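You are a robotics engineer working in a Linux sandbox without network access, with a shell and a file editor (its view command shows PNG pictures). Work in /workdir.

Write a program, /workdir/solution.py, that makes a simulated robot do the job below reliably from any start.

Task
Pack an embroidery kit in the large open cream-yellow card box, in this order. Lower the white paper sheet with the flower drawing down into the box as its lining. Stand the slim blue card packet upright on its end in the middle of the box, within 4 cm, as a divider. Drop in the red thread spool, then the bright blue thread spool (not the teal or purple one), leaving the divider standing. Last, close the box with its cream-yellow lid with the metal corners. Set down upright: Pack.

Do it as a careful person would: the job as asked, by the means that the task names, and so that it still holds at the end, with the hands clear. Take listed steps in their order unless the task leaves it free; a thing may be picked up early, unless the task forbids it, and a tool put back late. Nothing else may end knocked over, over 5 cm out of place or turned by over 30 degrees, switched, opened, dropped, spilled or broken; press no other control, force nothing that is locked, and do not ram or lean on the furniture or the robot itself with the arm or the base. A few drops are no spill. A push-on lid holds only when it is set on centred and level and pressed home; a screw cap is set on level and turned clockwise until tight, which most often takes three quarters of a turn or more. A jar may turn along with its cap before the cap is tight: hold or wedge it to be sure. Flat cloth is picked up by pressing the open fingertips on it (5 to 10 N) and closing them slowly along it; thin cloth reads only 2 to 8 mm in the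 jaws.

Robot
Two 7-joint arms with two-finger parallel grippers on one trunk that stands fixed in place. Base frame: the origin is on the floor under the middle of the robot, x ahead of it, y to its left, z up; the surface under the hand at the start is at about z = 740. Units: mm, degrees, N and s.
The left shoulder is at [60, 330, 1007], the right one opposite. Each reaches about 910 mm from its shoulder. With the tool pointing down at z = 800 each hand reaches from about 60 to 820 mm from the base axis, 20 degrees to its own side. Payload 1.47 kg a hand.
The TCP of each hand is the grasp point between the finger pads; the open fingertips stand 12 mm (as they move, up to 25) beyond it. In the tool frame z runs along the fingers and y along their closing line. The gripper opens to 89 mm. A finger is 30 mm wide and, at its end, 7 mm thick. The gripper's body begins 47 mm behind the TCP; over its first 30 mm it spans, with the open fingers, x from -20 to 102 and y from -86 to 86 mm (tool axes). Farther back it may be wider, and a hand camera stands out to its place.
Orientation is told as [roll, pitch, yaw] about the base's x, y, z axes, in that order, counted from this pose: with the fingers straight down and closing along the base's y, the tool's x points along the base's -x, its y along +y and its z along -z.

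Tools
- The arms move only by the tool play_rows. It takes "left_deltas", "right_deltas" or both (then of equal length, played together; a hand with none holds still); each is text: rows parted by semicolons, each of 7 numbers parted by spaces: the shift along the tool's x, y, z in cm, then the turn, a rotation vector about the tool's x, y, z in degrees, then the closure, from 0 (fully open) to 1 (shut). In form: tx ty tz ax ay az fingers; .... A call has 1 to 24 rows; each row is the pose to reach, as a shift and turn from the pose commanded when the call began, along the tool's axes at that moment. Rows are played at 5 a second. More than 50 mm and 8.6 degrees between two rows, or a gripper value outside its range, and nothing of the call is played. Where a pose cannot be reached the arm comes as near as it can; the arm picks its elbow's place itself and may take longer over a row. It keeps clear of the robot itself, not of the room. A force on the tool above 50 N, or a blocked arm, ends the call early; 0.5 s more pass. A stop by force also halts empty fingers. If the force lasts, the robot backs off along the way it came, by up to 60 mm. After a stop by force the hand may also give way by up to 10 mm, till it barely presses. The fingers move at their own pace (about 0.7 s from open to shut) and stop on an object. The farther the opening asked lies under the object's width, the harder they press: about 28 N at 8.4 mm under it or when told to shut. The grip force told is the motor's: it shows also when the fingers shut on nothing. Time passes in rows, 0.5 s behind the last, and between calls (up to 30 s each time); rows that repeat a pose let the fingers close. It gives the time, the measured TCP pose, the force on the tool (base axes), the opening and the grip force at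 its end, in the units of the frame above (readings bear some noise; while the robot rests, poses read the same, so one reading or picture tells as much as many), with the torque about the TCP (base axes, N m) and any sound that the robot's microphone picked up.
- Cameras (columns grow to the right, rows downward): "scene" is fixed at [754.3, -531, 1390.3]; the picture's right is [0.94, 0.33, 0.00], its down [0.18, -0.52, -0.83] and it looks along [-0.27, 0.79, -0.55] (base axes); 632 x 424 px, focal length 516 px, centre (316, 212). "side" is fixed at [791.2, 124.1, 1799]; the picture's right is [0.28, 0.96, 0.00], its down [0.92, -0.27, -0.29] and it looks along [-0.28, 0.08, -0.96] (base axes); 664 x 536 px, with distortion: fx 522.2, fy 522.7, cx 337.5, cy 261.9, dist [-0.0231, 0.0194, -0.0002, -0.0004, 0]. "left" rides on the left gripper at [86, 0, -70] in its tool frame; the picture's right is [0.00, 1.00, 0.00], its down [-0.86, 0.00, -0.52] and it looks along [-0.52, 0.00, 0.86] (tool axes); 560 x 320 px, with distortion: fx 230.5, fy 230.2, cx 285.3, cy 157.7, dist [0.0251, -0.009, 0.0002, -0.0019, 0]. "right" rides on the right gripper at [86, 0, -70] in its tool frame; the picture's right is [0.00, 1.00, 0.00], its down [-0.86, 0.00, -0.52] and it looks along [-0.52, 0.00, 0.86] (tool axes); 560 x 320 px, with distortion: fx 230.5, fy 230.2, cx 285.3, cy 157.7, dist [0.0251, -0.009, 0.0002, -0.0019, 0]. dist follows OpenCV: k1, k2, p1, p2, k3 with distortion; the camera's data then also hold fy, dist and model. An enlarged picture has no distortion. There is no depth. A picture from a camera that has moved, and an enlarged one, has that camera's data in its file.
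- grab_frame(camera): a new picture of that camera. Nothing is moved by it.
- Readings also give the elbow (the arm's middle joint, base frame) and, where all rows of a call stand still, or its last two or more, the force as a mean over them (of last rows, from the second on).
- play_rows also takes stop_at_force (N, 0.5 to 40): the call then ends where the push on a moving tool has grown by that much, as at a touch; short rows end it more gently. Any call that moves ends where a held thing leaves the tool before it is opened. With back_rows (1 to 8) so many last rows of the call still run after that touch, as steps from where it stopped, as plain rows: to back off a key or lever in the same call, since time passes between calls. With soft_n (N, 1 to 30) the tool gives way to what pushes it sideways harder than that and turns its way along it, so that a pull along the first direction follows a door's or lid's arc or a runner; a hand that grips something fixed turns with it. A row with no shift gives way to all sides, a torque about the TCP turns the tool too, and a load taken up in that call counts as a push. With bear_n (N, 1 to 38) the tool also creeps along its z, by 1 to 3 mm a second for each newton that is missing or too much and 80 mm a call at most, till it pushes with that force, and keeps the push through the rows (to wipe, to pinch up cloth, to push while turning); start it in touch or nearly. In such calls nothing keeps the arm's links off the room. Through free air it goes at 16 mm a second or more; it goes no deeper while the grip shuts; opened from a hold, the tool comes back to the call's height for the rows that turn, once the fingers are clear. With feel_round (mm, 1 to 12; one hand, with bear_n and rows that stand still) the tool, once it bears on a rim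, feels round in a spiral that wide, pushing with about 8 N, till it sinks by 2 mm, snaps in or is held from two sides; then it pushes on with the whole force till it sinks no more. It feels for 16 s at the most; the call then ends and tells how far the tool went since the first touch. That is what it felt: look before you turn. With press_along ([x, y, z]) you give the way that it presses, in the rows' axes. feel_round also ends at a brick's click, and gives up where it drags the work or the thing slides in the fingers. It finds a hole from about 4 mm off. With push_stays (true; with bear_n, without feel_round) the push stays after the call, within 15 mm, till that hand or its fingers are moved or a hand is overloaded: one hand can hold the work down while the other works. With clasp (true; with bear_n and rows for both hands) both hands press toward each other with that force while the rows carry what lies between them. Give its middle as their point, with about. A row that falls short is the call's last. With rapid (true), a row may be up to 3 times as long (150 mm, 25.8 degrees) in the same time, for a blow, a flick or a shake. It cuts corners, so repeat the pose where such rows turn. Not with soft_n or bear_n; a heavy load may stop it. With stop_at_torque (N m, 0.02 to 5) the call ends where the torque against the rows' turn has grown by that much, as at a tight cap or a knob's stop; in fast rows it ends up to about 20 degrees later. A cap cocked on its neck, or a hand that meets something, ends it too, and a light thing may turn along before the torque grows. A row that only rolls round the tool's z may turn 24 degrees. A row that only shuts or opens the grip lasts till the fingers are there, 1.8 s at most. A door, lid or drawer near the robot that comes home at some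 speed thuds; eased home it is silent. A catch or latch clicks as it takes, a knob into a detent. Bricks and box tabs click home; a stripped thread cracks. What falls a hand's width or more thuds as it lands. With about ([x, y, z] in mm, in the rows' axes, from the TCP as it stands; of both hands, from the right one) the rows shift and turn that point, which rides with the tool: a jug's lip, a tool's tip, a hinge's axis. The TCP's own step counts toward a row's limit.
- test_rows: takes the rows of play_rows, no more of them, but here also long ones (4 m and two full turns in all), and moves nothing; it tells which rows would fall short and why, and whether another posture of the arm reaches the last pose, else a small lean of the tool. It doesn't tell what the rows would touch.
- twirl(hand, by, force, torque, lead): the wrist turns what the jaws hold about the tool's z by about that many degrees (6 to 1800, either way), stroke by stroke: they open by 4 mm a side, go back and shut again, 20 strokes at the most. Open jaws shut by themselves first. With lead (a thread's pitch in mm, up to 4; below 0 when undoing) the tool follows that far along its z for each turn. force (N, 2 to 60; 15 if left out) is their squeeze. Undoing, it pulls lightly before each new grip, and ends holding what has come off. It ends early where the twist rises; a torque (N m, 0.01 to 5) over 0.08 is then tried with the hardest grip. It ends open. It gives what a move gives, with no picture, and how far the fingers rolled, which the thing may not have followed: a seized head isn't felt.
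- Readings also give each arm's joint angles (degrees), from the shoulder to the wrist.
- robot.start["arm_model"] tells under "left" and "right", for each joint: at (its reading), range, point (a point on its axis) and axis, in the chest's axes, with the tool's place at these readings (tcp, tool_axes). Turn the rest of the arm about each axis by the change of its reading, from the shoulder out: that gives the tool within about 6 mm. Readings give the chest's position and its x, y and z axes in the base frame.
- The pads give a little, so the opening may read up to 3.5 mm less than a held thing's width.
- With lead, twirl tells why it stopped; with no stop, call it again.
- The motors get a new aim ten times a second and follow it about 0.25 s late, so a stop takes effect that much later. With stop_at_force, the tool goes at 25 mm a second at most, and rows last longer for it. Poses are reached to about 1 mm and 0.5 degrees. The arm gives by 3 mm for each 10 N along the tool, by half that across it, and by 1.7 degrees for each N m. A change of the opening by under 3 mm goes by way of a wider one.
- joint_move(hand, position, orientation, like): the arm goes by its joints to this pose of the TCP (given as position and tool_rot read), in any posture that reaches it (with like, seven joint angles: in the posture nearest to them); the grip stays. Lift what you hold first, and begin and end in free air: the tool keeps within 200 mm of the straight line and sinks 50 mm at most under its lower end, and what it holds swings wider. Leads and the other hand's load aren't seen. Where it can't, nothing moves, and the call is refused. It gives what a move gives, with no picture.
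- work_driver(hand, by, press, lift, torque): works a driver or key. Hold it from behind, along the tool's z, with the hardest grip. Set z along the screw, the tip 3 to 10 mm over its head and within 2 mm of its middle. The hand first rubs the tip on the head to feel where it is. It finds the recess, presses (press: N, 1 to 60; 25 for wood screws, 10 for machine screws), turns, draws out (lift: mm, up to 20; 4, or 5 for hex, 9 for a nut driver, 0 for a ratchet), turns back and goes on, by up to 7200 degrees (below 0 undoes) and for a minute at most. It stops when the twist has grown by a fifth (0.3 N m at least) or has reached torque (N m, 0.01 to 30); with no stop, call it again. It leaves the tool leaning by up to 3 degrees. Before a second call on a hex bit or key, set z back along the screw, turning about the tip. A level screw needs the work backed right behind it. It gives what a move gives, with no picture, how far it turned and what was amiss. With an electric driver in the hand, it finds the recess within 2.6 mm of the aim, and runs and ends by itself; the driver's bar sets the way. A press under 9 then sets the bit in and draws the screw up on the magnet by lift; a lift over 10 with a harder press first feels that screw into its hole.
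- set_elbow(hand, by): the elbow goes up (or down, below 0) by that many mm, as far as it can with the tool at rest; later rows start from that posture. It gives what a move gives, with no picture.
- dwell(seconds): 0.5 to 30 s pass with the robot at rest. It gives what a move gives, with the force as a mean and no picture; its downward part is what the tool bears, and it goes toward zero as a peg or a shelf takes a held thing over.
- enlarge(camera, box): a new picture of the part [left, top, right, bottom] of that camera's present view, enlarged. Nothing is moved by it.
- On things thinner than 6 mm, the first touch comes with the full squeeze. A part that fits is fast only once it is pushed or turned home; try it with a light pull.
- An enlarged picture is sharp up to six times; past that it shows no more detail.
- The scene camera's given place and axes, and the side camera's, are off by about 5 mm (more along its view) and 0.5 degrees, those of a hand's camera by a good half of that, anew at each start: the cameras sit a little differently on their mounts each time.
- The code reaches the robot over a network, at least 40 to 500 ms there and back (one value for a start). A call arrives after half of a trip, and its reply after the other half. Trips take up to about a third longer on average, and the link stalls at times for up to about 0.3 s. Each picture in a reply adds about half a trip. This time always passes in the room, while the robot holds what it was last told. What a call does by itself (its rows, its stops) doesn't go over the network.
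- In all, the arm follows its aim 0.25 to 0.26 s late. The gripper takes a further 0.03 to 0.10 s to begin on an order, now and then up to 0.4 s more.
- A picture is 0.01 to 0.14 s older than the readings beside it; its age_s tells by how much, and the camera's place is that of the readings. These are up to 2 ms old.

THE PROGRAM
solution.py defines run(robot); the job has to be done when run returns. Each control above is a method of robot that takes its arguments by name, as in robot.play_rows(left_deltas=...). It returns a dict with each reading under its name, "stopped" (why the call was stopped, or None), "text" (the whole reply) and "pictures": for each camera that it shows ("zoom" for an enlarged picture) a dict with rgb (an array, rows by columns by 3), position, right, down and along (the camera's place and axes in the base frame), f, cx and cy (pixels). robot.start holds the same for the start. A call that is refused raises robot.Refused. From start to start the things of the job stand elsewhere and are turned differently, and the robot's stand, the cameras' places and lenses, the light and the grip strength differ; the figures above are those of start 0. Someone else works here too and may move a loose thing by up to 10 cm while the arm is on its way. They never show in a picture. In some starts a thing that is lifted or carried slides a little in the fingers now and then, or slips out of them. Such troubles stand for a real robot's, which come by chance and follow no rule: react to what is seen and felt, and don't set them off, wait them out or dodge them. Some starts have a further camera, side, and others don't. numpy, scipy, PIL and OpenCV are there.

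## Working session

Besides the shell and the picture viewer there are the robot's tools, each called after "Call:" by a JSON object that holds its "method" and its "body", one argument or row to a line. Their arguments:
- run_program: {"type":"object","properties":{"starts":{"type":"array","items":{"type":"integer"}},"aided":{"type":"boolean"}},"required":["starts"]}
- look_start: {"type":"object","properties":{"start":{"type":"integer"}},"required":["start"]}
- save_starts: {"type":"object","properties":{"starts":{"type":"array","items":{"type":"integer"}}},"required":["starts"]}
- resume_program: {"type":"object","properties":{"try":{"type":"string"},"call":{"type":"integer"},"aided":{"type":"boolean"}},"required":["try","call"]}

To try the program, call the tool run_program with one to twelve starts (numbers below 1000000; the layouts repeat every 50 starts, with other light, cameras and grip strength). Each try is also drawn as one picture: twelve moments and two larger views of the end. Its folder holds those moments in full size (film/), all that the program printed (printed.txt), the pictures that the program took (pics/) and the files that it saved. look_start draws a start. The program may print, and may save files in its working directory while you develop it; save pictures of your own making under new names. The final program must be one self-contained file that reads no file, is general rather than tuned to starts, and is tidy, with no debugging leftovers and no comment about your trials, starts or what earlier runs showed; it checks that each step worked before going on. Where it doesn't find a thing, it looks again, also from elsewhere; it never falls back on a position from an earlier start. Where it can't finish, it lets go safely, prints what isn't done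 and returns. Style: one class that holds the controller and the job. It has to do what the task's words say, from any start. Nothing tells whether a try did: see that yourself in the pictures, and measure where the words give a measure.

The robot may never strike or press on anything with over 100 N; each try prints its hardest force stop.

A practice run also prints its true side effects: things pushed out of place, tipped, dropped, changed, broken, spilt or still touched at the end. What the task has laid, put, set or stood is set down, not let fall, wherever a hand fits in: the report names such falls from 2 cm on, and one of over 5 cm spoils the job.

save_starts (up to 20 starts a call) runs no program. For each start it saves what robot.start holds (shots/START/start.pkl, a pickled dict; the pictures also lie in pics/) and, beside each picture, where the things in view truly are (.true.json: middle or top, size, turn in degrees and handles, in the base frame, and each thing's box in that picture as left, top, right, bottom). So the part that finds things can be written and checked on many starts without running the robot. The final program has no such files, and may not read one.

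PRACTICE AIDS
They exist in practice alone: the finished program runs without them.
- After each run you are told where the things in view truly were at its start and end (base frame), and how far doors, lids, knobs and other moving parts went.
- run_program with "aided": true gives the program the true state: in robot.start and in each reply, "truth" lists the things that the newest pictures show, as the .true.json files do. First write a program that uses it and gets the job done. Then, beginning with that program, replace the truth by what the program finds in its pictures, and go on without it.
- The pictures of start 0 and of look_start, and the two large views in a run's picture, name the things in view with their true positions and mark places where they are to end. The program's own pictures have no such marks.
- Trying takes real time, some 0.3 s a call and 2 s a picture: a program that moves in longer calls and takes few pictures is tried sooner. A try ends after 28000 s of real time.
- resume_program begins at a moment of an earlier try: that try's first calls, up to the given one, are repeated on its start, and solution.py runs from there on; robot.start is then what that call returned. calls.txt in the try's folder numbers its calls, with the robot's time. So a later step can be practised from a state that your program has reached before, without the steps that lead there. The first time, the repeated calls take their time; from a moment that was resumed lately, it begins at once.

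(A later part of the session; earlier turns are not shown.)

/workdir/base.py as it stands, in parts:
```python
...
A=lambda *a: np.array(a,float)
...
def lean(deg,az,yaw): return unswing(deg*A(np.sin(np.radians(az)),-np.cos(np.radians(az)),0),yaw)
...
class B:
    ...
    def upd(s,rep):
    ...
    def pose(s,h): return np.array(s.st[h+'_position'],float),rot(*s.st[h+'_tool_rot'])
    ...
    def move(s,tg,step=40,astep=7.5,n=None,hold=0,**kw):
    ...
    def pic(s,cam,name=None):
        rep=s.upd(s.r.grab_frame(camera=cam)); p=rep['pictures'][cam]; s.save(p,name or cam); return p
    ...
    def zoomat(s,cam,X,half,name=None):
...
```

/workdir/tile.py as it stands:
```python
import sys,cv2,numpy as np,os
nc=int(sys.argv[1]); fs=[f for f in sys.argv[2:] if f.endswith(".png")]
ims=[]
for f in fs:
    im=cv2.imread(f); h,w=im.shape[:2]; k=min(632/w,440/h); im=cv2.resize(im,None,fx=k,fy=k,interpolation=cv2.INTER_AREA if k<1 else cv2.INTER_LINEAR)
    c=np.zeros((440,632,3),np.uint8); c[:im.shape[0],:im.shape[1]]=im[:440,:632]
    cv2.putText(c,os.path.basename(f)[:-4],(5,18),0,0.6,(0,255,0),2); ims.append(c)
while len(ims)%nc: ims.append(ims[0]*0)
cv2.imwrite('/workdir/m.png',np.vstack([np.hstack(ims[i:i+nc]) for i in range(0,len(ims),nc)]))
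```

Call:
{"method": "run_program", "body": {
  "starts": [0,1,2,3,4,5,6,8],
  "aided": true
}}

```text
start 0: the program ran to its end; ended at 28 s after 18 calls; force stops 0; side effects: none; picture: runs/008_start0/film.png
truly, at the start (base frame, mm): pattern sheet middle [480.0, 300.0, 740.0]; cream storage box middle [740.0, 220.0, 802.0], turned 0.0 degrees; bead pack middle [566.0, 535.0, 795.0], turned 170.0 degrees; cream storage box top [740.0, 220.0, 744.0], turned 0.0 degrees; thread spool middle [450.0, 450.0, 755.0], turned -105.0 degrees; thread spool middle [450.0, 530.0, 755.0], turned -105.0 degrees; cream storage box lid middle [430.0, 0.0, 835.0], turned 0.0 degrees; archive box lid middle [430.0, 0.0, 806.0], turned 0.0 degrees; archive box middle [430.0, 0.0, 778.0], turned 0.0 degrees; lint roller middle [610.0, 710.0, 766.0], turned -85.0 degrees
truly, at the end (base frame, mm): pattern sheet middle [476.0, 295.0, 742.0]; cream storage box middle [740.0, 220.0, 802.0], turned 0.0 degrees; bead pack middle [566.0, 535.0, 795.0], turned 170.0 degrees; cream storage box top [740.0, 220.0, 744.0], turned 0.0 degrees; thread spool middle [450.0, 450.0, 755.0], turned -105.0 degrees; thread spool middle [450.0, 530.0, 755.0], turned -105.0 degrees; cream storage box lid middle [430.0, 0.0, 835.0], turned 0.0 degrees; archive box lid middle [430.0, 0.0, 806.0], turned 0.0 degrees; archive box middle [430.0, 0.0, 778.0], turned 0.0 degrees; lint roller middle [610.0, 710.0, 766.0], turned -85.0 degrees; embroidery hoop middle [823.0, 502.0, 744.0], turned 40.0 degrees; sponge middle [700.0, 660.0, 756.0]
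start 0 184 56 34 8
[-0.99, -0.09, 7.59] [ 1.2 -0.7  6.3]
closed [484.0, 304.0, 745.0] len [131. 105. 117. 105.] top 768.0 open 56.3 cz [740. 740. 740. 740.] [483.0, 299.5, 762.8]
lift [480.0, 298.0, 808.0] len [ 64. 104.  49. 105.] top 853.0 open 34.0 cz [769. 767. 786. 788.] [479.4, 298.0, 838.5]
swung [483.0, 299.0, 932.0] len [ 64. 104.  50. 104.] top 977.0 open 34.0 cz [892. 891. 911. 912.] [482.8, 298.3, 962.8]
after [476.0, 295.0, 742.0] len [147. 105. 147. 105.] top 747.0 open 89.0 cz [740. 740. 740. 740.] [477.1, 301.1, 839.4]

start 1: the program ran to its end; ended at 32 s after 18 calls; force stops 0; side effects: none; picture: runs/008_start1/film.png
truly, at the start (base frame, mm): pattern sheet middle [480.0, 250.0, 740.0]; cream storage box middle [729.0, 134.0, 802.0], turned 13.0 degrees; bead pack middle [428.0, 536.0, 795.0], turned 161.0 degrees; cream storage box top [729.0, 134.0, 744.0], turned 13.0 degrees; thread spool middle [450.0, 400.0, 755.0], turned -105.0 degrees; thread spool middle [450.0, 480.0, 755.0], turned -105.0 degrees; cream storage box lid middle [430.0, -50.0, 835.0], turned 0.0 degrees; archive box lid middle [430.0, -50.0, 806.0], turned 0.0 degrees; archive box middle [430.0, -50.0, 778.0], turned 0.0 degrees
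truly, at the end (base frame, mm): pattern sheet middle [486.0, 254.0, 745.0]; cream storage box middle [734.0, 133.0, 802.0], turned 12.0 degrees; bead pack middle [428.0, 536.0, 795.0], turned 161.0 degrees; cream storage box top [734.0, 133.0, 744.0], turned 12.0 degrees; thread spool middle [450.0, 400.0, 755.0], turned -105.0 degrees; thread spool middle [450.0, 480.0, 755.0], turned -105.0 degrees; cream storage box lid middle [430.0, -50.0, 835.0], turned 0.0 degrees; archive box lid middle [430.0, -50.0, 806.0], turned 0.0 degrees; archive box middle [430.0, -50.0, 778.0], turned 0.0 degrees; lint roller middle [610.0, 660.0, 766.0], turned -85.0 degrees; embroidery hoop middle [823.0, 452.0, 744.0], turned 40.0 degrees; sponge middle [700.0, 610.0, 756.0]
start 1 184 50 34 8
[-1.42, 0.43, 7.17] [1.1 0.1 5.8]
closed [483.0, 250.0, 748.0] len [112. 104. 107. 104.] top 773.0 open 49.0 cz [740. 740. 740. 740.] [482.4, 248.4, 763.9]
lift [480.0, 250.0, 817.0] len [ 49. 106.  40. 104.] top 854.0 open 32.9 cz [786. 783. 785. 786.] [479.5, 249.2, 839.9]
swung [485.0, 249.0, 941.0] len [ 44. 104.  41. 105.] top 979.0 open 32.9 cz [910. 906. 910. 911.] [484.0, 248.3, 964.0]
after [486.0, 254.0, 745.0] len [146. 105. 143. 105.] top 757.0 open 88.9 cz [740. 740. 740. 740.] [479.2, 249.6, 842.5]

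start 2: the program ran to its end; ended at 37 s after 18 calls; force stops 0; side effects: none; picture: runs/008_start2/film.png
truly, at the start (base frame, mm): pattern sheet middle [480.0, 200.0, 740.0]; cream storage box middle [741.0, 58.0, 802.0], turned -1.0 degrees; bead pack middle [493.0, 566.0, 795.0], turned 110.0 degrees; cream storage box top [741.0, 58.0, 744.0], turned -1.0 degrees; thread spool middle [450.0, 350.0, 755.0], turned -105.0 degrees; thread spool middle [450.0, 430.0, 755.0], turned -105.0 degrees; cream storage box lid middle [430.0, -100.0, 835.0], turned 0.0 degrees; archive box lid middle [430.0, -100.0, 806.0], turned 0.0 degrees; archive box middle [430.0, -100.0, 778.0], turned 0.0 degrees
truly, at the end (base frame, mm): pattern sheet middle [488.0, 200.0, 741.0]; cream storage box middle [741.0, 58.0, 802.0], turned -1.0 degrees; bead pack middle [493.0, 566.0, 795.0], turned 110.0 degrees; cream storage box top [741.0, 58.0, 744.0], turned -1.0 degrees; thread spool middle [450.0, 350.0, 755.0], turned -105.0 degrees; thread spool middle [450.0, 430.0, 755.0], turned -105.0 degrees; cream storage box lid middle [430.0, -100.0, 835.0], turned 0.0 degrees; archive box lid middle [430.0, -100.0, 806.0], turned 0.0 degrees; archive box middle [430.0, -100.0, 778.0], turned 0.0 degrees; lint roller middle [610.0, 610.0, 766.0], turned -85.0 degrees; embroidery hoop middle [823.0, 402.0, 744.0], turned 40.0 degrees; sponge middle [700.0, 560.0, 756.0]
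start 2 94 62 34 8
[-1.43, 0.0, 7.62] [-1.   0.8  7.3]
closed [482.0, 200.0, 745.0] len [147.  79. 148.  79.] top 763.0 open 62.4 cz [740. 740. 740. 740.] [482.3, 199.7, 761.6]
lift [488.0, 201.0, 741.0] len [147. 105. 148. 104.] top 743.0 open 50.6 cz [740. 740. 740. 740.] [479.7, 200.8, 769.4]
swung [488.0, 200.0, 741.0] len [148. 105. 148. 104.] top 743.0 open 33.8 cz [740. 740. 740. 740.] [482.1, 200.0, 961.8]
after [488.0, 200.0, 741.0] len [148. 105. 148. 104.] top 743.0 open 89.0 cz [740. 740. 740. 740.] [479.4, 200.5, 840.6]

start 3: the program ran to its end; ended at 30 s after 18 calls; force stops 0; side effects: none; picture: runs/008_start3/film.png
truly, at the start (base frame, mm): pattern sheet middle [430.0, 300.0, 740.0]; cream storage box middle [694.0, 172.0, 802.0], turned -6.0 degrees; bead pack middle [317.0, 538.0, 795.0], turned 60.0 degrees; cream storage box top [694.0, 172.0, 744.0], turned -6.0 degrees; thread spool middle [400.0, 450.0, 755.0], turned -105.0 degrees; thread spool middle [400.0, 530.0, 755.0], turned -105.0 degrees; cream storage box lid middle [380.0, 0.0, 835.0], turned 0.0 degrees; archive box lid middle [380.0, 0.0, 806.0], turned 0.0 degrees; archive box middle [380.0, 0.0, 778.0], turned 0.0 degrees
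truly, at the end (base frame, mm): pattern sheet middle [435.0, 392.0, 754.0]; cream storage box middle [694.0, 172.0, 802.0], turned -6.0 degrees; bead pack middle [317.0, 538.0, 795.0], turned 60.0 degrees; cream storage box top [694.0, 172.0, 744.0], turned -6.0 degrees; thread spool middle [400.0, 450.0, 755.0], turned 114.0 degrees; thread spool middle [400.0, 530.0, 755.0], turned -105.0 degrees; cream storage box lid middle [380.0, 0.0, 835.0], turned 0.0 degrees; archive box lid middle [380.0, 0.0, 806.0], turned 0.0 degrees; archive box middle [380.0, 0.0, 778.0], turned 0.0 degrees; lint roller middle [560.0, 710.0, 766.0], turned -85.0 degrees; embroidery hoop middle [773.0, 502.0, 744.0], turned 40.0 degrees; sponge middle [650.0, 660.0, 756.0]
start 3 94 56 34 8
[-1.01, -0.03, 7.04] [-0.3 -0.2  8.5]
closed [431.0, 300.0, 745.0] len [147.  72. 147.  72.] top 764.0 open 55.9 cz [740. 740. 740. 740.] [432.7, 299.0, 762.9]
lift [430.0, 307.0, 804.0] len [147.  72. 147.  87.] top 876.0 open 33.5 cz [740. 852. 855. 740.] [431.1, 299.2, 839.2]
swung [435.0, 392.0, 754.0] len [102. 148. 103. 148.] top 774.0 open 33.5 cz [741. 774. 740. 740.] [434.3, 300.1, 963.7]
after [435.0, 392.0, 754.0] len [102. 148. 103. 148.] top 774.0 open 88.4 cz [741. 774. 740. 740.] [430.4, 300.9, 839.3]

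start 4: the program ran to its end; ended at 29 s after 18 calls; force stops 0; side effects: none; picture: runs/008_start4/film.png
truly, at the start (base frame, mm): pattern sheet middle [430.0, 300.0, 740.0]; cream storage box middle [660.0, 212.0, 802.0], turned -176.0 degrees; bead pack middle [490.0, 554.0, 795.0], turned -163.0 degrees; cream storage box top [660.0, 212.0, 744.0], turned -176.0 degrees; thread spool middle [400.0, 450.0, 755.0], turned -105.0 degrees; thread spool middle [400.0, 530.0, 755.0], turned -105.0 degrees; cream storage box lid middle [380.0, 0.0, 835.0], turned 0.0 degrees; archive box lid middle [380.0, 0.0, 806.0], turned 0.0 degrees; lint roller middle [560.0, 710.0, 766.0], turned -85.0 degrees; archive box middle [380.0, 0.0, 778.0], turned 0.0 degrees
truly, at the end (base frame, mm): pattern sheet middle [441.0, 298.0, 743.0]; cream storage box middle [661.0, 212.0, 802.0], turned -176.0 degrees; bead pack middle [490.0, 554.0, 795.0], turned -163.0 degrees; cream storage box top [661.0, 212.0, 744.0], turned -176.0 degrees; thread spool middle [400.0, 450.0, 755.0], turned -105.0 degrees; thread spool middle [400.0, 530.0, 755.0], turned -105.0 degrees; cream storage box lid middle [380.0, 0.0, 835.0], turned 0.0 degrees; archive box lid middle [380.0, 0.0, 806.0], turned 0.0 degrees; archive box middle [380.0, 0.0, 778.0], turned 0.0 degrees; lint roller middle [560.0, 710.0, 766.0], turned -85.0 degrees; embroidery hoop middle [773.0, 502.0, 744.0], turned 40.0 degrees; sponge middle [650.0, 660.0, 756.0]
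start 4 184 56 34 8
[-1.35, 0.32, 6.86] [-0.9  0.3  8.8]
closed [432.0, 300.0, 747.0] len [116. 104. 114. 104.] top 771.0 open 55.6 cz [740. 741. 740. 740.] [431.9, 300.3, 762.7]
lift [429.0, 299.0, 816.0] len [ 49. 105.  39. 104.] top 856.0 open 32.4 cz [779. 780. 789. 788.] [429.6, 299.0, 839.2]
swung [431.0, 301.0, 940.0] len [ 47. 105.  40. 107.] top 980.0 open 32.4 cz [922. 904. 914. 912.] [430.7, 301.1, 963.4]
after [441.0, 298.0, 743.0] len [105. 148. 104. 147.] top 749.0 open 88.5 cz [740. 740. 745. 745.] [430.8, 301.8, 841.2]

start 5: the program ran to its end; ended at 32 s after 18 calls; force stops 0; side effects: none; picture: runs/008_start5/film.png
truly, at the start (base frame, mm): pattern sheet middle [480.0, 250.0, 740.0]; cream storage box middle [755.0, 142.0, 802.0], turned -176.0 degrees; bead pack middle [660.0, 473.0, 795.0], turned 117.0 degrees; cream storage box top [755.0, 142.0, 744.0], turned -176.0 degrees; thread spool middle [450.0, 400.0, 755.0], turned -105.0 degrees; thread spool middle [450.0, 480.0, 755.0], turned -105.0 degrees; cream storage box lid middle [430.0, -50.0, 835.0], turned 0.0 degrees; archive box lid middle [430.0, -50.0, 806.0], turned 0.0 degrees; archive box middle [430.0, -50.0, 778.0], turned 0.0 degrees
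truly, at the end (base frame, mm): pattern sheet middle [482.0, 250.0, 746.0]; cream storage box middle [755.0, 142.0, 802.0], turned -176.0 degrees; bead pack middle [660.0, 473.0, 795.0], turned 117.0 degrees; cream storage box top [755.0, 142.0, 744.0], turned -176.0 degrees; thread spool middle [450.0, 400.0, 755.0], turned -105.0 degrees; thread spool middle [450.0, 480.0, 755.0], turned -105.0 degrees; cream storage box lid middle [430.0, -50.0, 835.0], turned 0.0 degrees; archive box lid middle [430.0, -50.0, 806.0], turned 0.0 degrees; archive box middle [430.0, -50.0, 778.0], turned 0.0 degrees; lint roller middle [610.0, 660.0, 766.0], turned -85.0 degrees; embroidery hoop middle [823.0, 452.0, 744.0], turned 40.0 degrees; sponge middle [700.0, 610.0, 756.0]
start 5 184 50 34 8
[-1.2, -0.02, 7.23] [0.9 0.6 8.1]
closed [484.0, 249.0, 748.0] len [110. 105. 110. 105.] top 772.0 open 49.8 cz [740. 740. 740. 740.] [483.8, 248.6, 763.8]
lift [482.0, 249.0, 815.0] len [ 52. 105.  41. 105.] top 855.0 open 33.7 cz [780. 781. 787. 786.] [481.4, 248.5, 838.6]
swung [484.0, 247.0, 940.0] len [ 48. 105.  40. 104.] top 981.0 open 33.7 cz [905. 905. 913. 912.] [483.9, 247.2, 964.2]
after [482.0, 250.0, 746.0] len [145. 105. 144. 104.] top 757.0 open 88.9 cz [740. 740. 740. 740.] [480.0, 252.0, 839.4]

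start 6: the program ran to its end; ended at 31 s after 18 calls; force stops 0; side effects: none; picture: runs/008_start6/film.png
truly, at the start (base frame, mm): pattern sheet middle [430.0, 250.0, 740.0]; cream storage box middle [710.0, 131.0, 802.0], turned -179.0 degrees; bead pack middle [480.0, 507.0, 795.0], turned -162.0 degrees; cream storage box top [710.0, 131.0, 744.0], turned -179.0 degrees; thread spool middle [400.0, 400.0, 755.0], turned -105.0 degrees; thread spool middle [400.0, 480.0, 755.0], turned -105.0 degrees; cream storage box lid middle [380.0, -50.0, 835.0], turned 0.0 degrees; archive box lid middle [380.0, -50.0, 806.0], turned 0.0 degrees; archive box middle [380.0, -50.0, 778.0], turned 0.0 degrees; lint roller middle [560.0, 660.0, 766.0], turned -85.0 degrees
truly, at the end (base frame, mm): pattern sheet middle [436.0, 252.0, 741.0]; cream storage box middle [710.0, 131.0, 802.0], turned -179.0 degrees; bead pack middle [480.0, 507.0, 795.0], turned -162.0 degrees; cream storage box top [710.0, 131.0, 744.0], turned -179.0 degrees; thread spool middle [400.0, 400.0, 755.0], turned -105.0 degrees; thread spool middle [400.0, 480.0, 755.0], turned -105.0 degrees; cream storage box lid middle [380.0, -50.0, 835.0], turned 0.0 degrees; archive box lid middle [380.0, -50.0, 806.0], turned 0.0 degrees; archive box middle [380.0, -50.0, 778.0], turned 0.0 degrees; lint roller middle [560.0, 660.0, 766.0], turned -85.0 degrees; embroidery hoop middle [773.0, 453.0, 744.0], turned 40.0 degrees; sponge middle [650.0, 610.0, 756.0]
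start 6 94 62 34 8
[-1.53, 0.86, 8.84] [ 0.  -0.8  7.8]
closed [432.0, 249.0, 745.0] len [147.  79. 147.  79.] top 763.0 open 62.9 cz [740. 740. 740. 740.] [432.4, 249.6, 761.4]
lift [436.0, 252.0, 741.0] len [105. 148. 104. 148.] top 743.0 open 38.3 cz [740. 740. 740. 740.] [429.8, 250.0, 784.6]
swung [436.0, 252.0, 741.0] len [105. 148. 104. 148.] top 743.0 open 34.5 cz [740. 740. 740. 740.] [432.2, 250.5, 961.3]
after [436.0, 252.0, 741.0] len [105. 148. 104. 148.] top 743.0 open 89.0 cz [740. 740. 740. 740.] [429.6, 248.3, 841.1]

start 8: the program ran to its end; ended at 31 s after 18 calls; force stops 0; side effects: none; picture: runs/008_start8/film.png
truly, at the start (base frame, mm): pattern sheet middle [380.0, 300.0, 740.0]; cream storage box middle [636.0, 159.0, 802.0], turned 177.0 degrees; bead pack middle [586.0, 497.0, 795.0], turned -71.0 degrees; cream storage box top [636.0, 159.0, 744.0], turned 177.0 degrees; thread spool middle [350.0, 450.0, 755.0], turned -105.0 degrees; thread spool middle [350.0, 530.0, 755.0], turned -105.0 degrees; cream storage box lid middle [330.0, 0.0, 835.0], turned 0.0 degrees; archive box lid middle [330.0, 0.0, 806.0], turned 0.0 degrees; lint roller middle [510.0, 710.0, 766.0], turned -85.0 degrees; archive box middle [330.0, 0.0, 778.0], turned 0.0 degrees; sponge middle [600.0, 660.0, 756.0]
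truly, at the end (base frame, mm): pattern sheet middle [380.0, 375.0, 753.0]; cream storage box middle [636.0, 159.0, 802.0], turned 177.0 degrees; bead pack middle [586.0, 497.0, 795.0], turned -71.0 degrees; cream storage box top [636.0, 159.0, 744.0], turned 177.0 degrees; thread spool middle [350.0, 450.0, 755.0], turned -66.0 degrees; thread spool middle [350.0, 530.0, 755.0], turned -105.0 degrees; cream storage box lid middle [330.0, 0.0, 835.0], turned 0.0 degrees; archive box lid middle [330.0, 0.0, 806.0], turned 0.0 degrees; lint roller middle [510.0, 710.0, 766.0], turned -85.0 degrees; embroidery hoop middle [723.0, 502.0, 744.0], turned 40.0 degrees; sponge middle [600.0, 660.0, 756.0]
start 8 94 56 34 8
[-1.35, 0.56, 8.13] [-0.2  1.1  8.3]
closed [383.0, 300.0, 745.0] len [148.  72. 148.  71.] top 765.0 open 56.2 cz [740. 740. 740. 740.] [383.1, 299.1, 762.4]
lift [380.0, 308.0, 804.0] len [147.  72. 147.  86.] top 876.0 open 33.2 cz [740. 851. 855. 740.] [379.7, 300.7, 840.1]
swung [380.0, 375.0, 753.0] len [148. 103. 148. 103.] top 772.0 open 33.2 cz [740. 742. 772. 740.] [383.4, 298.4, 962.5]
after [380.0, 375.0, 753.0] len [148. 103. 148. 103.] top 772.0 open 88.9 cz [740. 742. 772. 740.] [380.6, 300.6, 841.3]
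```

```bash
cd /workdir; for d in $(ls -d runs/* | tail -8); do cat $d/printed.txt; done
```

```text
start 0 184 56 34 8
[-0.99, -0.09, 7.59] [ 1.2 -0.7  6.3]
closed [484.0, 304.0, 745.0] len [131. 105. 117. 105.] top 768.0 open 56.3 cz [740. 740. 740. 740.] [483.0, 299.5, 762.8]
lift [480.0, 298.0, 808.0] len [ 64. 104.  49. 105.] top 853.0 open 34.0 cz [769. 767. 786. 788.] [479.4, 298.0, 838.5]
swung [483.0, 299.0, 932.0] len [ 64. 104.  50. 104.] top 977.0 open 34.0 cz [892. 891. 911. 912.] [482.8, 298.3, 962.8]
after [476.0, 295.0, 742.0] len [147. 105. 147. 105.] top 747.0 open 89.0 cz [740. 740. 740. 740.] [477.1, 301.1, 839.4]
start 1 184 50 34 8
[-1.42, 0.43, 7.17] [1.1 0.1 5.8]
closed [483.0, 250.0, 748.0] len [112. 104. 107. 104.] top 773.0 open 49.0 cz [740. 740. 740. 740.] [482.4, 248.4, 763.9]
lift [480.0, 250.0, 817.0] len [ 49. 106.  40. 104.] top 854.0 open 32.9 cz [786. 783. 785. 786.] [479.5, 249.2, 839.9]
swung [485.0, 249.0, 941.0] len [ 44. 104.  41. 105.] top 979.0 open 32.9 cz [910. 906. 910. 911.] [484.0, 248.3, 964.0]
after [486.0, 254.0, 745.0] len [146. 105. 143. 105.] top 757.0 open 88.9 cz [740. 740. 740. 740.] [479.2, 249.6, 842.5]
start 2 94 62 34 8
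[-1.43, 0.0, 7.62] [-1.   0.8  7.3]
closed [482.0, 200.0, 745.0] len [147.  79. 148.  79.] top 763.0 open 62.4 cz [740. 740. 740. 740.] [482.3, 199.7, 761.6]
lift [488.0, 201.0, 741.0] len [147. 105. 148. 104.] top 743.0 open 50.6 cz [740. 740. 740. 740.] [479.7, 200.8, 769.4]
swung [488.0, 200.0, 741.0] len [148. 105. 148. 104.] top 743.0 open 33.8 cz [740. 740. 740. 740.] [482.1, 200.0, 961.8]
after [488.0, 200.0, 741.0] len [148. 105. 148. 104.] top 743.0 open 89.0 cz [740. 740. 740. 740.] [479.4, 200.5, 840.6]
start 3 94 56 34 8
[-1.01, -0.03, 7.04] [-0.3 -0.2  8.5]
closed [431.0, 300.0, 745.0] len [147.  72. 147.  72.] top 764.0 open 55.9 cz [740. 740. 740. 740.] [432.7, 299.0, 762.9]
lift [430.0, 307.0, 804.0] len [147.  72. 147.  87.] top 876.0 open 33.5 cz [740. 852. 855. 740.] [431.1, 299.2, 839.2]
swung [435.0, 392.0, 754.0] len [102. 148. 103. 148.] top 774.0 open 33.5 cz [741. 774. 740. 740.] [434.3, 300.1, 963.7]
after [435.0, 392.0, 754.0] len [102. 148. 103. 148.] top 774.0 open 88.4 cz [741. 774. 740. 740.] [430.4, 300.9, 839.3]
start 4 184 56 34 8
[-1.35, 0.32, 6.86] [-0.9  0.3  8.8]
closed [432.0, 300.0, 747.0] len [116. 104. 114. 104.] top 771.0 open 55.6 cz [740. 741. 740. 740.] [431.9, 300.3, 762.7]
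lift [429.0, 299.0, 816.0] len [ 49. 105.  39. 104.] top 856.0 open 32.4 cz [779. 780. 789. 788.] [429.6, 299.0, 839.2]
swung [431.0, 301.0, 940.0] len [ 47. 105.  40. 107.] top 980.0 open 32.4 cz [922. 904. 914. 912.] [430.7, 301.1, 963.4]
after [441.0, 298.0, 743.0] len [105. 148. 104. 147.] top 749.0 open 88.5 cz [740. 740. 745. 745.] [430.8, 301.8, 841.2]
start 5 184 50 34 8
[-1.2, -0.02, 7.23] [0.9 0.6 8.1]
closed [484.0, 249.0, 748.0] len [110. 105. 110. 105.] top 772.0 open 49.8 cz [740. 740. 740. 740.] [483.8, 248.6, 763.8]
lift [482.0, 249.0, 815.0] len [ 52. 105.  41. 105.] top 855.0 open 33.7 cz [780. 781. 787. 786.] [481.4, 248.5, 838.6]
swung [484.0, 247.0, 940.0] len [ 48. 105.  40. 104.] top 981.0 open 33.7 cz [905. 905. 913. 912.] [483.9, 247.2, 964.2]
after [482.0, 250.0, 746.0] len [145. 105. 144. 104.] top 757.0 open 88.9 cz [740. 740. 740. 740.] [480.0, 252.0, 839.4]
start 6 94 62 34 8
[-1.53, 0.86, 8.84] [ 0.  -0.8  7.8]
closed [432.0, 249.0, 745.0] len [147.  79. 147.  79.] top 763.0 open 62.9 cz [740. 740. 740. 740.] [432.4, 249.6, 761.4]
lift [436.0, 252.0, 741.0] len [105. 148. 104. 148.] top 743.0 open 38.3 cz [740. 740. 740. 740.] [429.8, 250.0, 784.6]
swung [436.0, 252.0, 741.0] len [105. 148. 104. 148.] top 743.0 open 34.5 cz [740. 740. 740. 740.] [432.2, 250.5, 961.3]
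after [436.0, 252.0, 741.0] len [105. 148. 104. 148.] top 743.0 open 89.0 cz [740. 740. 740. 740.] [429.6, 248.3, 841.1]
start 8 94 56 34 8
[-1.35, 0.56, 8.13] [-0.2  1.1  8.3]
closed [383.0, 300.0, 745.0] len [148.  72. 148.  71.] top 765.0 open 56.2 cz [740. 740. 740. 740.] [383.1, 299.1, 762.4]
lift [380.0, 308.0, 804.0] len [147.  72. 147.  86.] top 876.0 open 33.2 cz [740. 851. 855. 740.] [379.7, 300.7, 840.1]
swung [380.0, 375.0, 753.0] len [148. 103. 148. 103.] top 772.0 open 33.2 cz [740. 742. 772. 740.] [383.4, 298.4, 962.5]
after [380.0, 375.0, 753.0] len [148. 103. 148. 103.] top 772.0 open 88.9 cz [740. 742. 772. 740.] [380.6, 300.6, 841.3]
```

```bash
cd /workdir; cat > exp7.py <<'E'
def run(robot):
    b=B(robot)
    log=open('log.txt','w')
    lid=b.truth['cream storage box lid']; bx=b.truth['cream storage box']
    L=np.array(lid['centre']); Bx=np.array(bx['centre'])
    def st(tag):
        s=b.st
        print(tag,s['t'],*[(s[h+'_position'],s[h+'_tool_rot'],s[h+'_ft_force'],s.get(h+'_mean force'),s[h+'_moment']) for h in('left','right')],b.rep['stopped'],file=log,flush=True)
    def tr():
        b.pic('scene'); print(b.truth['cream storage box lid'],b.truth['cream storage box']['centre'],file=log,flush=True)
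    tilt=30; off=-30
    def hand(h,gap,dz=0):
        sg=1 if h=='left' else -1
        R=lean(tilt,-90*sg,90*sg)
        c=A(L[0]+off,L[1]+sg*(153.5+gap),836+dz)
        return (c-R@A(15,0,12),R,0.0)
    H=('left','right')
    b.move({h:hand(h,20,150) for h in H}); st('above')
    b.move({h:hand(h,10) for h in H},hold=1); st('beside')
    b.move({h:hand(h,3) for h in H},hold=1); st('beside')
    b.move({h:(None,None,None) for h in H},n=6,bear_n=12,clasp=True); st('clasp'); print(b.rep['text'],file=log)
    b.upd(robot.dwell(seconds=1)); st('dwell'); tr(); b.pic('left'); b.pic('right')
    def carry(d,**kw):
        b.move({h:(b.pose(h)[0]+d,None,None) for h in H},**kw)
    carry(A(0,0,80),step=12,bear_n=12,clasp=True); st('lift')
    b.upd(robot.dwell(seconds=3)); st('dwell'); tr()
    carry(A(Bx[0]-L[0],Bx[1]-L[1],0),step=20,bear_n=12,clasp=True); st('over'); tr()
    b.upd(robot.dwell(seconds=1)); st('dwell'); b.pic('left'); b.pic('right')
    t=np.array(b.truth['cream storage box lid']['centre'])
    carry(A(Bx[0]-t[0],Bx[1]-t[1],864+16+4-t[2]),step=5,bear_n=12,clasp=True); st('near'); tr()
    b.zoomat('scene',A(Bx[0]+100,Bx[1]-150,864),40)
    carry(A(0,0,-40),step=3,stop_at_force=6); st('down'); tr()
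    b.zoomat('scene',A(Bx[0]+100,Bx[1]-150,864),40)
    b.move({h:(b.pose(h)[0]+A(0,20*sg,0),None,None) for h,sg in zip(H,(1,-1))},step=4); st('open'); tr()
    carry(A(-100,0,100)); tr()
E
cat base.py exp7.py > solution.py
```

```text
(no output)
```

Call:
{"method": "run_program", "body": {
  "starts": [0],
  "aided": true
}}

```text
start 0: the program ran to its end; ended at 35 s after 27 calls; force stops 0; side effects: none; picture: runs/009_start0/film.png
truly, at the start (base frame, mm): pattern sheet middle [480.0, 300.0, 740.0]; cream storage box middle [740.0, 220.0, 802.0], turned 0.0 degrees; bead pack middle [566.0, 535.0, 795.0], turned 170.0 degrees; cream storage box top [740.0, 220.0, 744.0], turned 0.0 degrees; thread spool middle [450.0, 450.0, 755.0], turned -105.0 degrees; thread spool middle [450.0, 530.0, 755.0], turned -105.0 degrees; cream storage box lid middle [430.0, 0.0, 835.0], turned 0.0 degrees; archive box lid middle [430.0, 0.0, 806.0], turned 0.0 degrees; archive box middle [430.0, 0.0, 778.0], turned 0.0 degrees; lint roller middle [610.0, 710.0, 766.0], turned -85.0 degrees
truly, at the end (base frame, mm): pattern sheet middle [480.0, 300.0, 740.0]; cream storage box middle [740.0, 220.0, 802.0], turned 0.0 degrees; bead pack middle [566.0, 535.0, 795.0], turned 170.0 degrees; cream storage box top [740.0, 220.0, 744.0], turned 0.0 degrees; thread spool middle [450.0, 450.0, 755.0], turned -105.0 degrees; thread spool middle [450.0, 530.0, 755.0], turned -105.0 degrees; cream storage box lid middle [739.0, 220.0, 851.0], turned 0.0 degrees; archive box lid middle [430.0, 0.0, 806.0], turned 0.0 degrees; archive box middle [430.0, 0.0, 778.0], turned 0.0 degrees; embroidery hoop middle [823.0, 502.0, 744.0], turned 40.0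 degrees; lint roller middle [610.0, 710.0, 766.0], turned -85.0 degrees; sponge middle [700.0, 660.0, 756.0]; linen square middle [743.0, -223.0, 753.0]; wool pressing mat middle [740.0, -220.0, 746.0], turned -90.0 degrees; bobbin middle [915.0, 400.0, 746.0], turned -90.0 degrees; bobbin middle [925.0, 355.0, 746.0], turned -90.0 degrees
truly, parts that move: teal iron dial turns from 0 (shut) to 270 (open) degrees: 0 at the start, 0 to 0 on the way, 0 at the end
```

```bash
cd /workdir; d=$(ls -d runs/* | tail -1); cat $d/log.txt | grep -v -e '^left_' -e '^right_' -e '^chest'; python3 tile.py 3 $d/m*.png
```

```text
above 8.6 ([401.8, 192.6, 989.9], [0.0, 29.8, 90.3], [-0.5, 0.0, -0.7], None, [-0.02, -0.02, -0.04]) ([399.5, -192.0, 990.3], [0.0, 29.7, -90.0], [0.2, -1.1, 0.1], None, [-0.02, 0.03, 0.01]) None
beside 10.2 ([400.8, 182.5, 835.5], [0.0, 29.8, 89.9], [0.7, -0.6, 0.0], None, [-0.01, 0.03, 0.0]) ([401.2, -181.7, 838.4], [0.1, 30.2, -89.9], [-1.1, -0.2, -0.2], None, [0.0, -0.01, 0.05]) None
beside 11.2 ([400.0, 174.4, 839.3], [-0.2, 30.3, 89.8], [0.4, 0.5, 0.8], None, [0.01, 0.03, -0.01]) ([399.2, -176.0, 839.1], [0.2, 30.2, -89.8], [-0.5, -0.5, -0.4], None, [0.04, -0.04, -0.02]) None
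clasp 12.9 ([400.8, 171.5, 839.9], [-0.2, 30.1, 90.0], [0.0, 11.8, -0.5], [-0.18, 10.94, 0.1], [0.03, 0.0, -0.17]) ([400.4, -173.2, 838.9], [0.1, 29.9, -90.1], [-0.4, -11.0, 1.4], [-0.29, -10.46, 1.04], [-0.03, -0.02, 0.21]) None
t: 12.9
left joints allow a turn about the tool's z of: [50.0, -290.0]
right joints allow a turn about the tool's z of: [290.0, -60.0]
dwell 14.5 ([400.8, 171.4, 839.9], [-0.2, 30.1, 90.0], [-0.2, 11.7, -0.9], [0.16, 12.4, -0.08], [0.07, 0.02, -0.19]) ([400.5, -173.2, 838.9], [0.1, 29.9, -90.1], [-0.2, -11.5, 1.2], [-0.53, -11.93, 0.91], [-0.01, -0.01, 0.23]) None
{'name': 'cream storage box lid', 'centre': [431.0, -1.0, 835.0], 'size': [238.0, 307.0, 32.0], 'yaw': 0.0, 'tilt': 0, 'foot_top_z': [819.0, 852.0]} [740.0, 220.0, 802.0]
lift 16.8 ([400.5, 172.0, 919.6], [-0.1, 30.1, 89.9], [-0.1, 11.7, -0.9], [0.16, 12.4, -0.08], [0.06, 0.07, -0.2]) ([399.9, -172.8, 918.2], [0.0, 29.9, -90.2], [0.3, -10.9, -0.8], [-0.53, -11.93, 0.91], [-0.08, -0.05, 0.19]) None
dwell 20.4 ([400.7, 172.1, 919.7], [-0.1, 30.1, 90.0], [0.3, 10.9, -0.5], [0.05, 11.47, -0.58], [0.04, 0.06, -0.15]) ([400.1, -172.7, 918.4], [-0.1, 30.0, -90.2], [0.1, -11.1, -1.2], [-0.22, -11.28, -0.49], [-0.05, -0.02, 0.19]) None
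{'name': 'cream storage box lid', 'centre': [431.0, 0.0, 915.0], 'size': [238.0, 307.0, 32.0], 'yaw': 0.0, 'tilt': 0, 'foot_top_z': [899.0, 932.0]} [740.0, 220.0, 802.0]
over 25.1 ([709.8, 393.1, 920.5], [-0.3, 29.6, 90.2], [0.4, 11.9, -0.3], [0.05, 11.47, -0.58], [0.07, 0.03, -0.13]) ([710.8, 48.3, 917.4], [-0.1, 29.3, -90.0], [-1.0, -11.1, -0.4], [-0.22, -11.28, -0.49], [-0.06, 0.05, 0.36]) None
{'name': 'cream storage box lid', 'centre': [741.0, 221.0, 914.0], 'size': [238.0, 307.0, 32.0], 'yaw': 0.0, 'tilt': 0, 'foot_top_z': [897.0, 932.0]} [740.0, 220.0, 802.0]
dwell 26.9 ([709.9, 393.2, 920.0], [-0.3, 29.6, 90.2], [0.5, 12.5, -0.9], [0.42, 11.55, -0.68], [0.03, 0.0, -0.16]) ([711.0, 48.4, 917.1], [-0.1, 29.5, -90.0], [-0.4, -11.6, -1.1], [-0.73, -11.65, -0.49], [-0.03, 0.05, 0.39]) None
near 29.1 ([709.0, 392.0, 890.1], [-0.3, 29.6, 90.2], [0.8, 11.3, -0.3], [0.42, 11.55, -0.68], [0.03, -0.04, -0.16]) ([710.6, 47.2, 887.3], [0.0, 29.5, -89.9], [0.0, -11.6, -0.3], [-0.73, -11.65, -0.49], [-0.06, 0.03, 0.44]) None
{'name': 'cream storage box lid', 'centre': [740.0, 220.0, 885.0], 'size': [238.0, 307.0, 32.0], 'yaw': 0.0, 'tilt': 0, 'foot_top_z': [867.0, 902.0]} [740.0, 220.0, 802.0]
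down 31.0 ([708.6, 392.8, 881.0], [-0.6, 29.5, 90.2], [-0.3, -0.5, 0.4], [0.42, 11.55, -0.68], [-0.02, 0.01, 0.01]) ([710.5, 48.3, 884.0], [0.2, 29.9, -89.7], [0.9, -0.2, -0.3], [-0.73, -11.65, -0.49], [0.02, 0.02, 0.01]) stopped in row 5 (right hand): the force on the tool changed by as much as was asked; the commanded pose now lies on the row's line, as far along as the tool got
{'name': 'cream storage box lid', 'centre': [739.0, 220.0, 851.0], 'size': [238.0, 307.0, 32.0], 'yaw': 0.0, 'tilt': 0, 'foot_top_z': [835.0, 867.0]} [740.0, 220.0, 802.0]
open 32.8 ([708.6, 412.3, 879.9], [-0.5, 29.6, 90.3], [-0.3, -0.5, -0.3], [0.42, 11.55, -0.68], [0.01, 0.02, 0.01]) ([710.9, 28.3, 884.4], [0.2, 29.9, -89.7], [-0.2, 0.5, -0.1], [-0.73, -11.65, -0.49], [-0.01, -0.02, 0.04]) None
{'name': 'cream storage box lid', 'centre': [739.0, 220.0, 851.0], 'size': [238.0, 307.0, 32.0], 'yaw': 0.0, 'tilt': 0, 'foot_top_z': [835.0, 867.0]} [740.0, 220.0, 802.0]
{'name': 'cream storage box lid', 'centre': [739.0, 220.0, 851.0], 'size': [238.0, 307.0, 32.0], 'yaw': 0.0, 'tilt': 0, 'foot_top_z': [835.0, 867.0]} [740.0, 220.0, 802.0]
```

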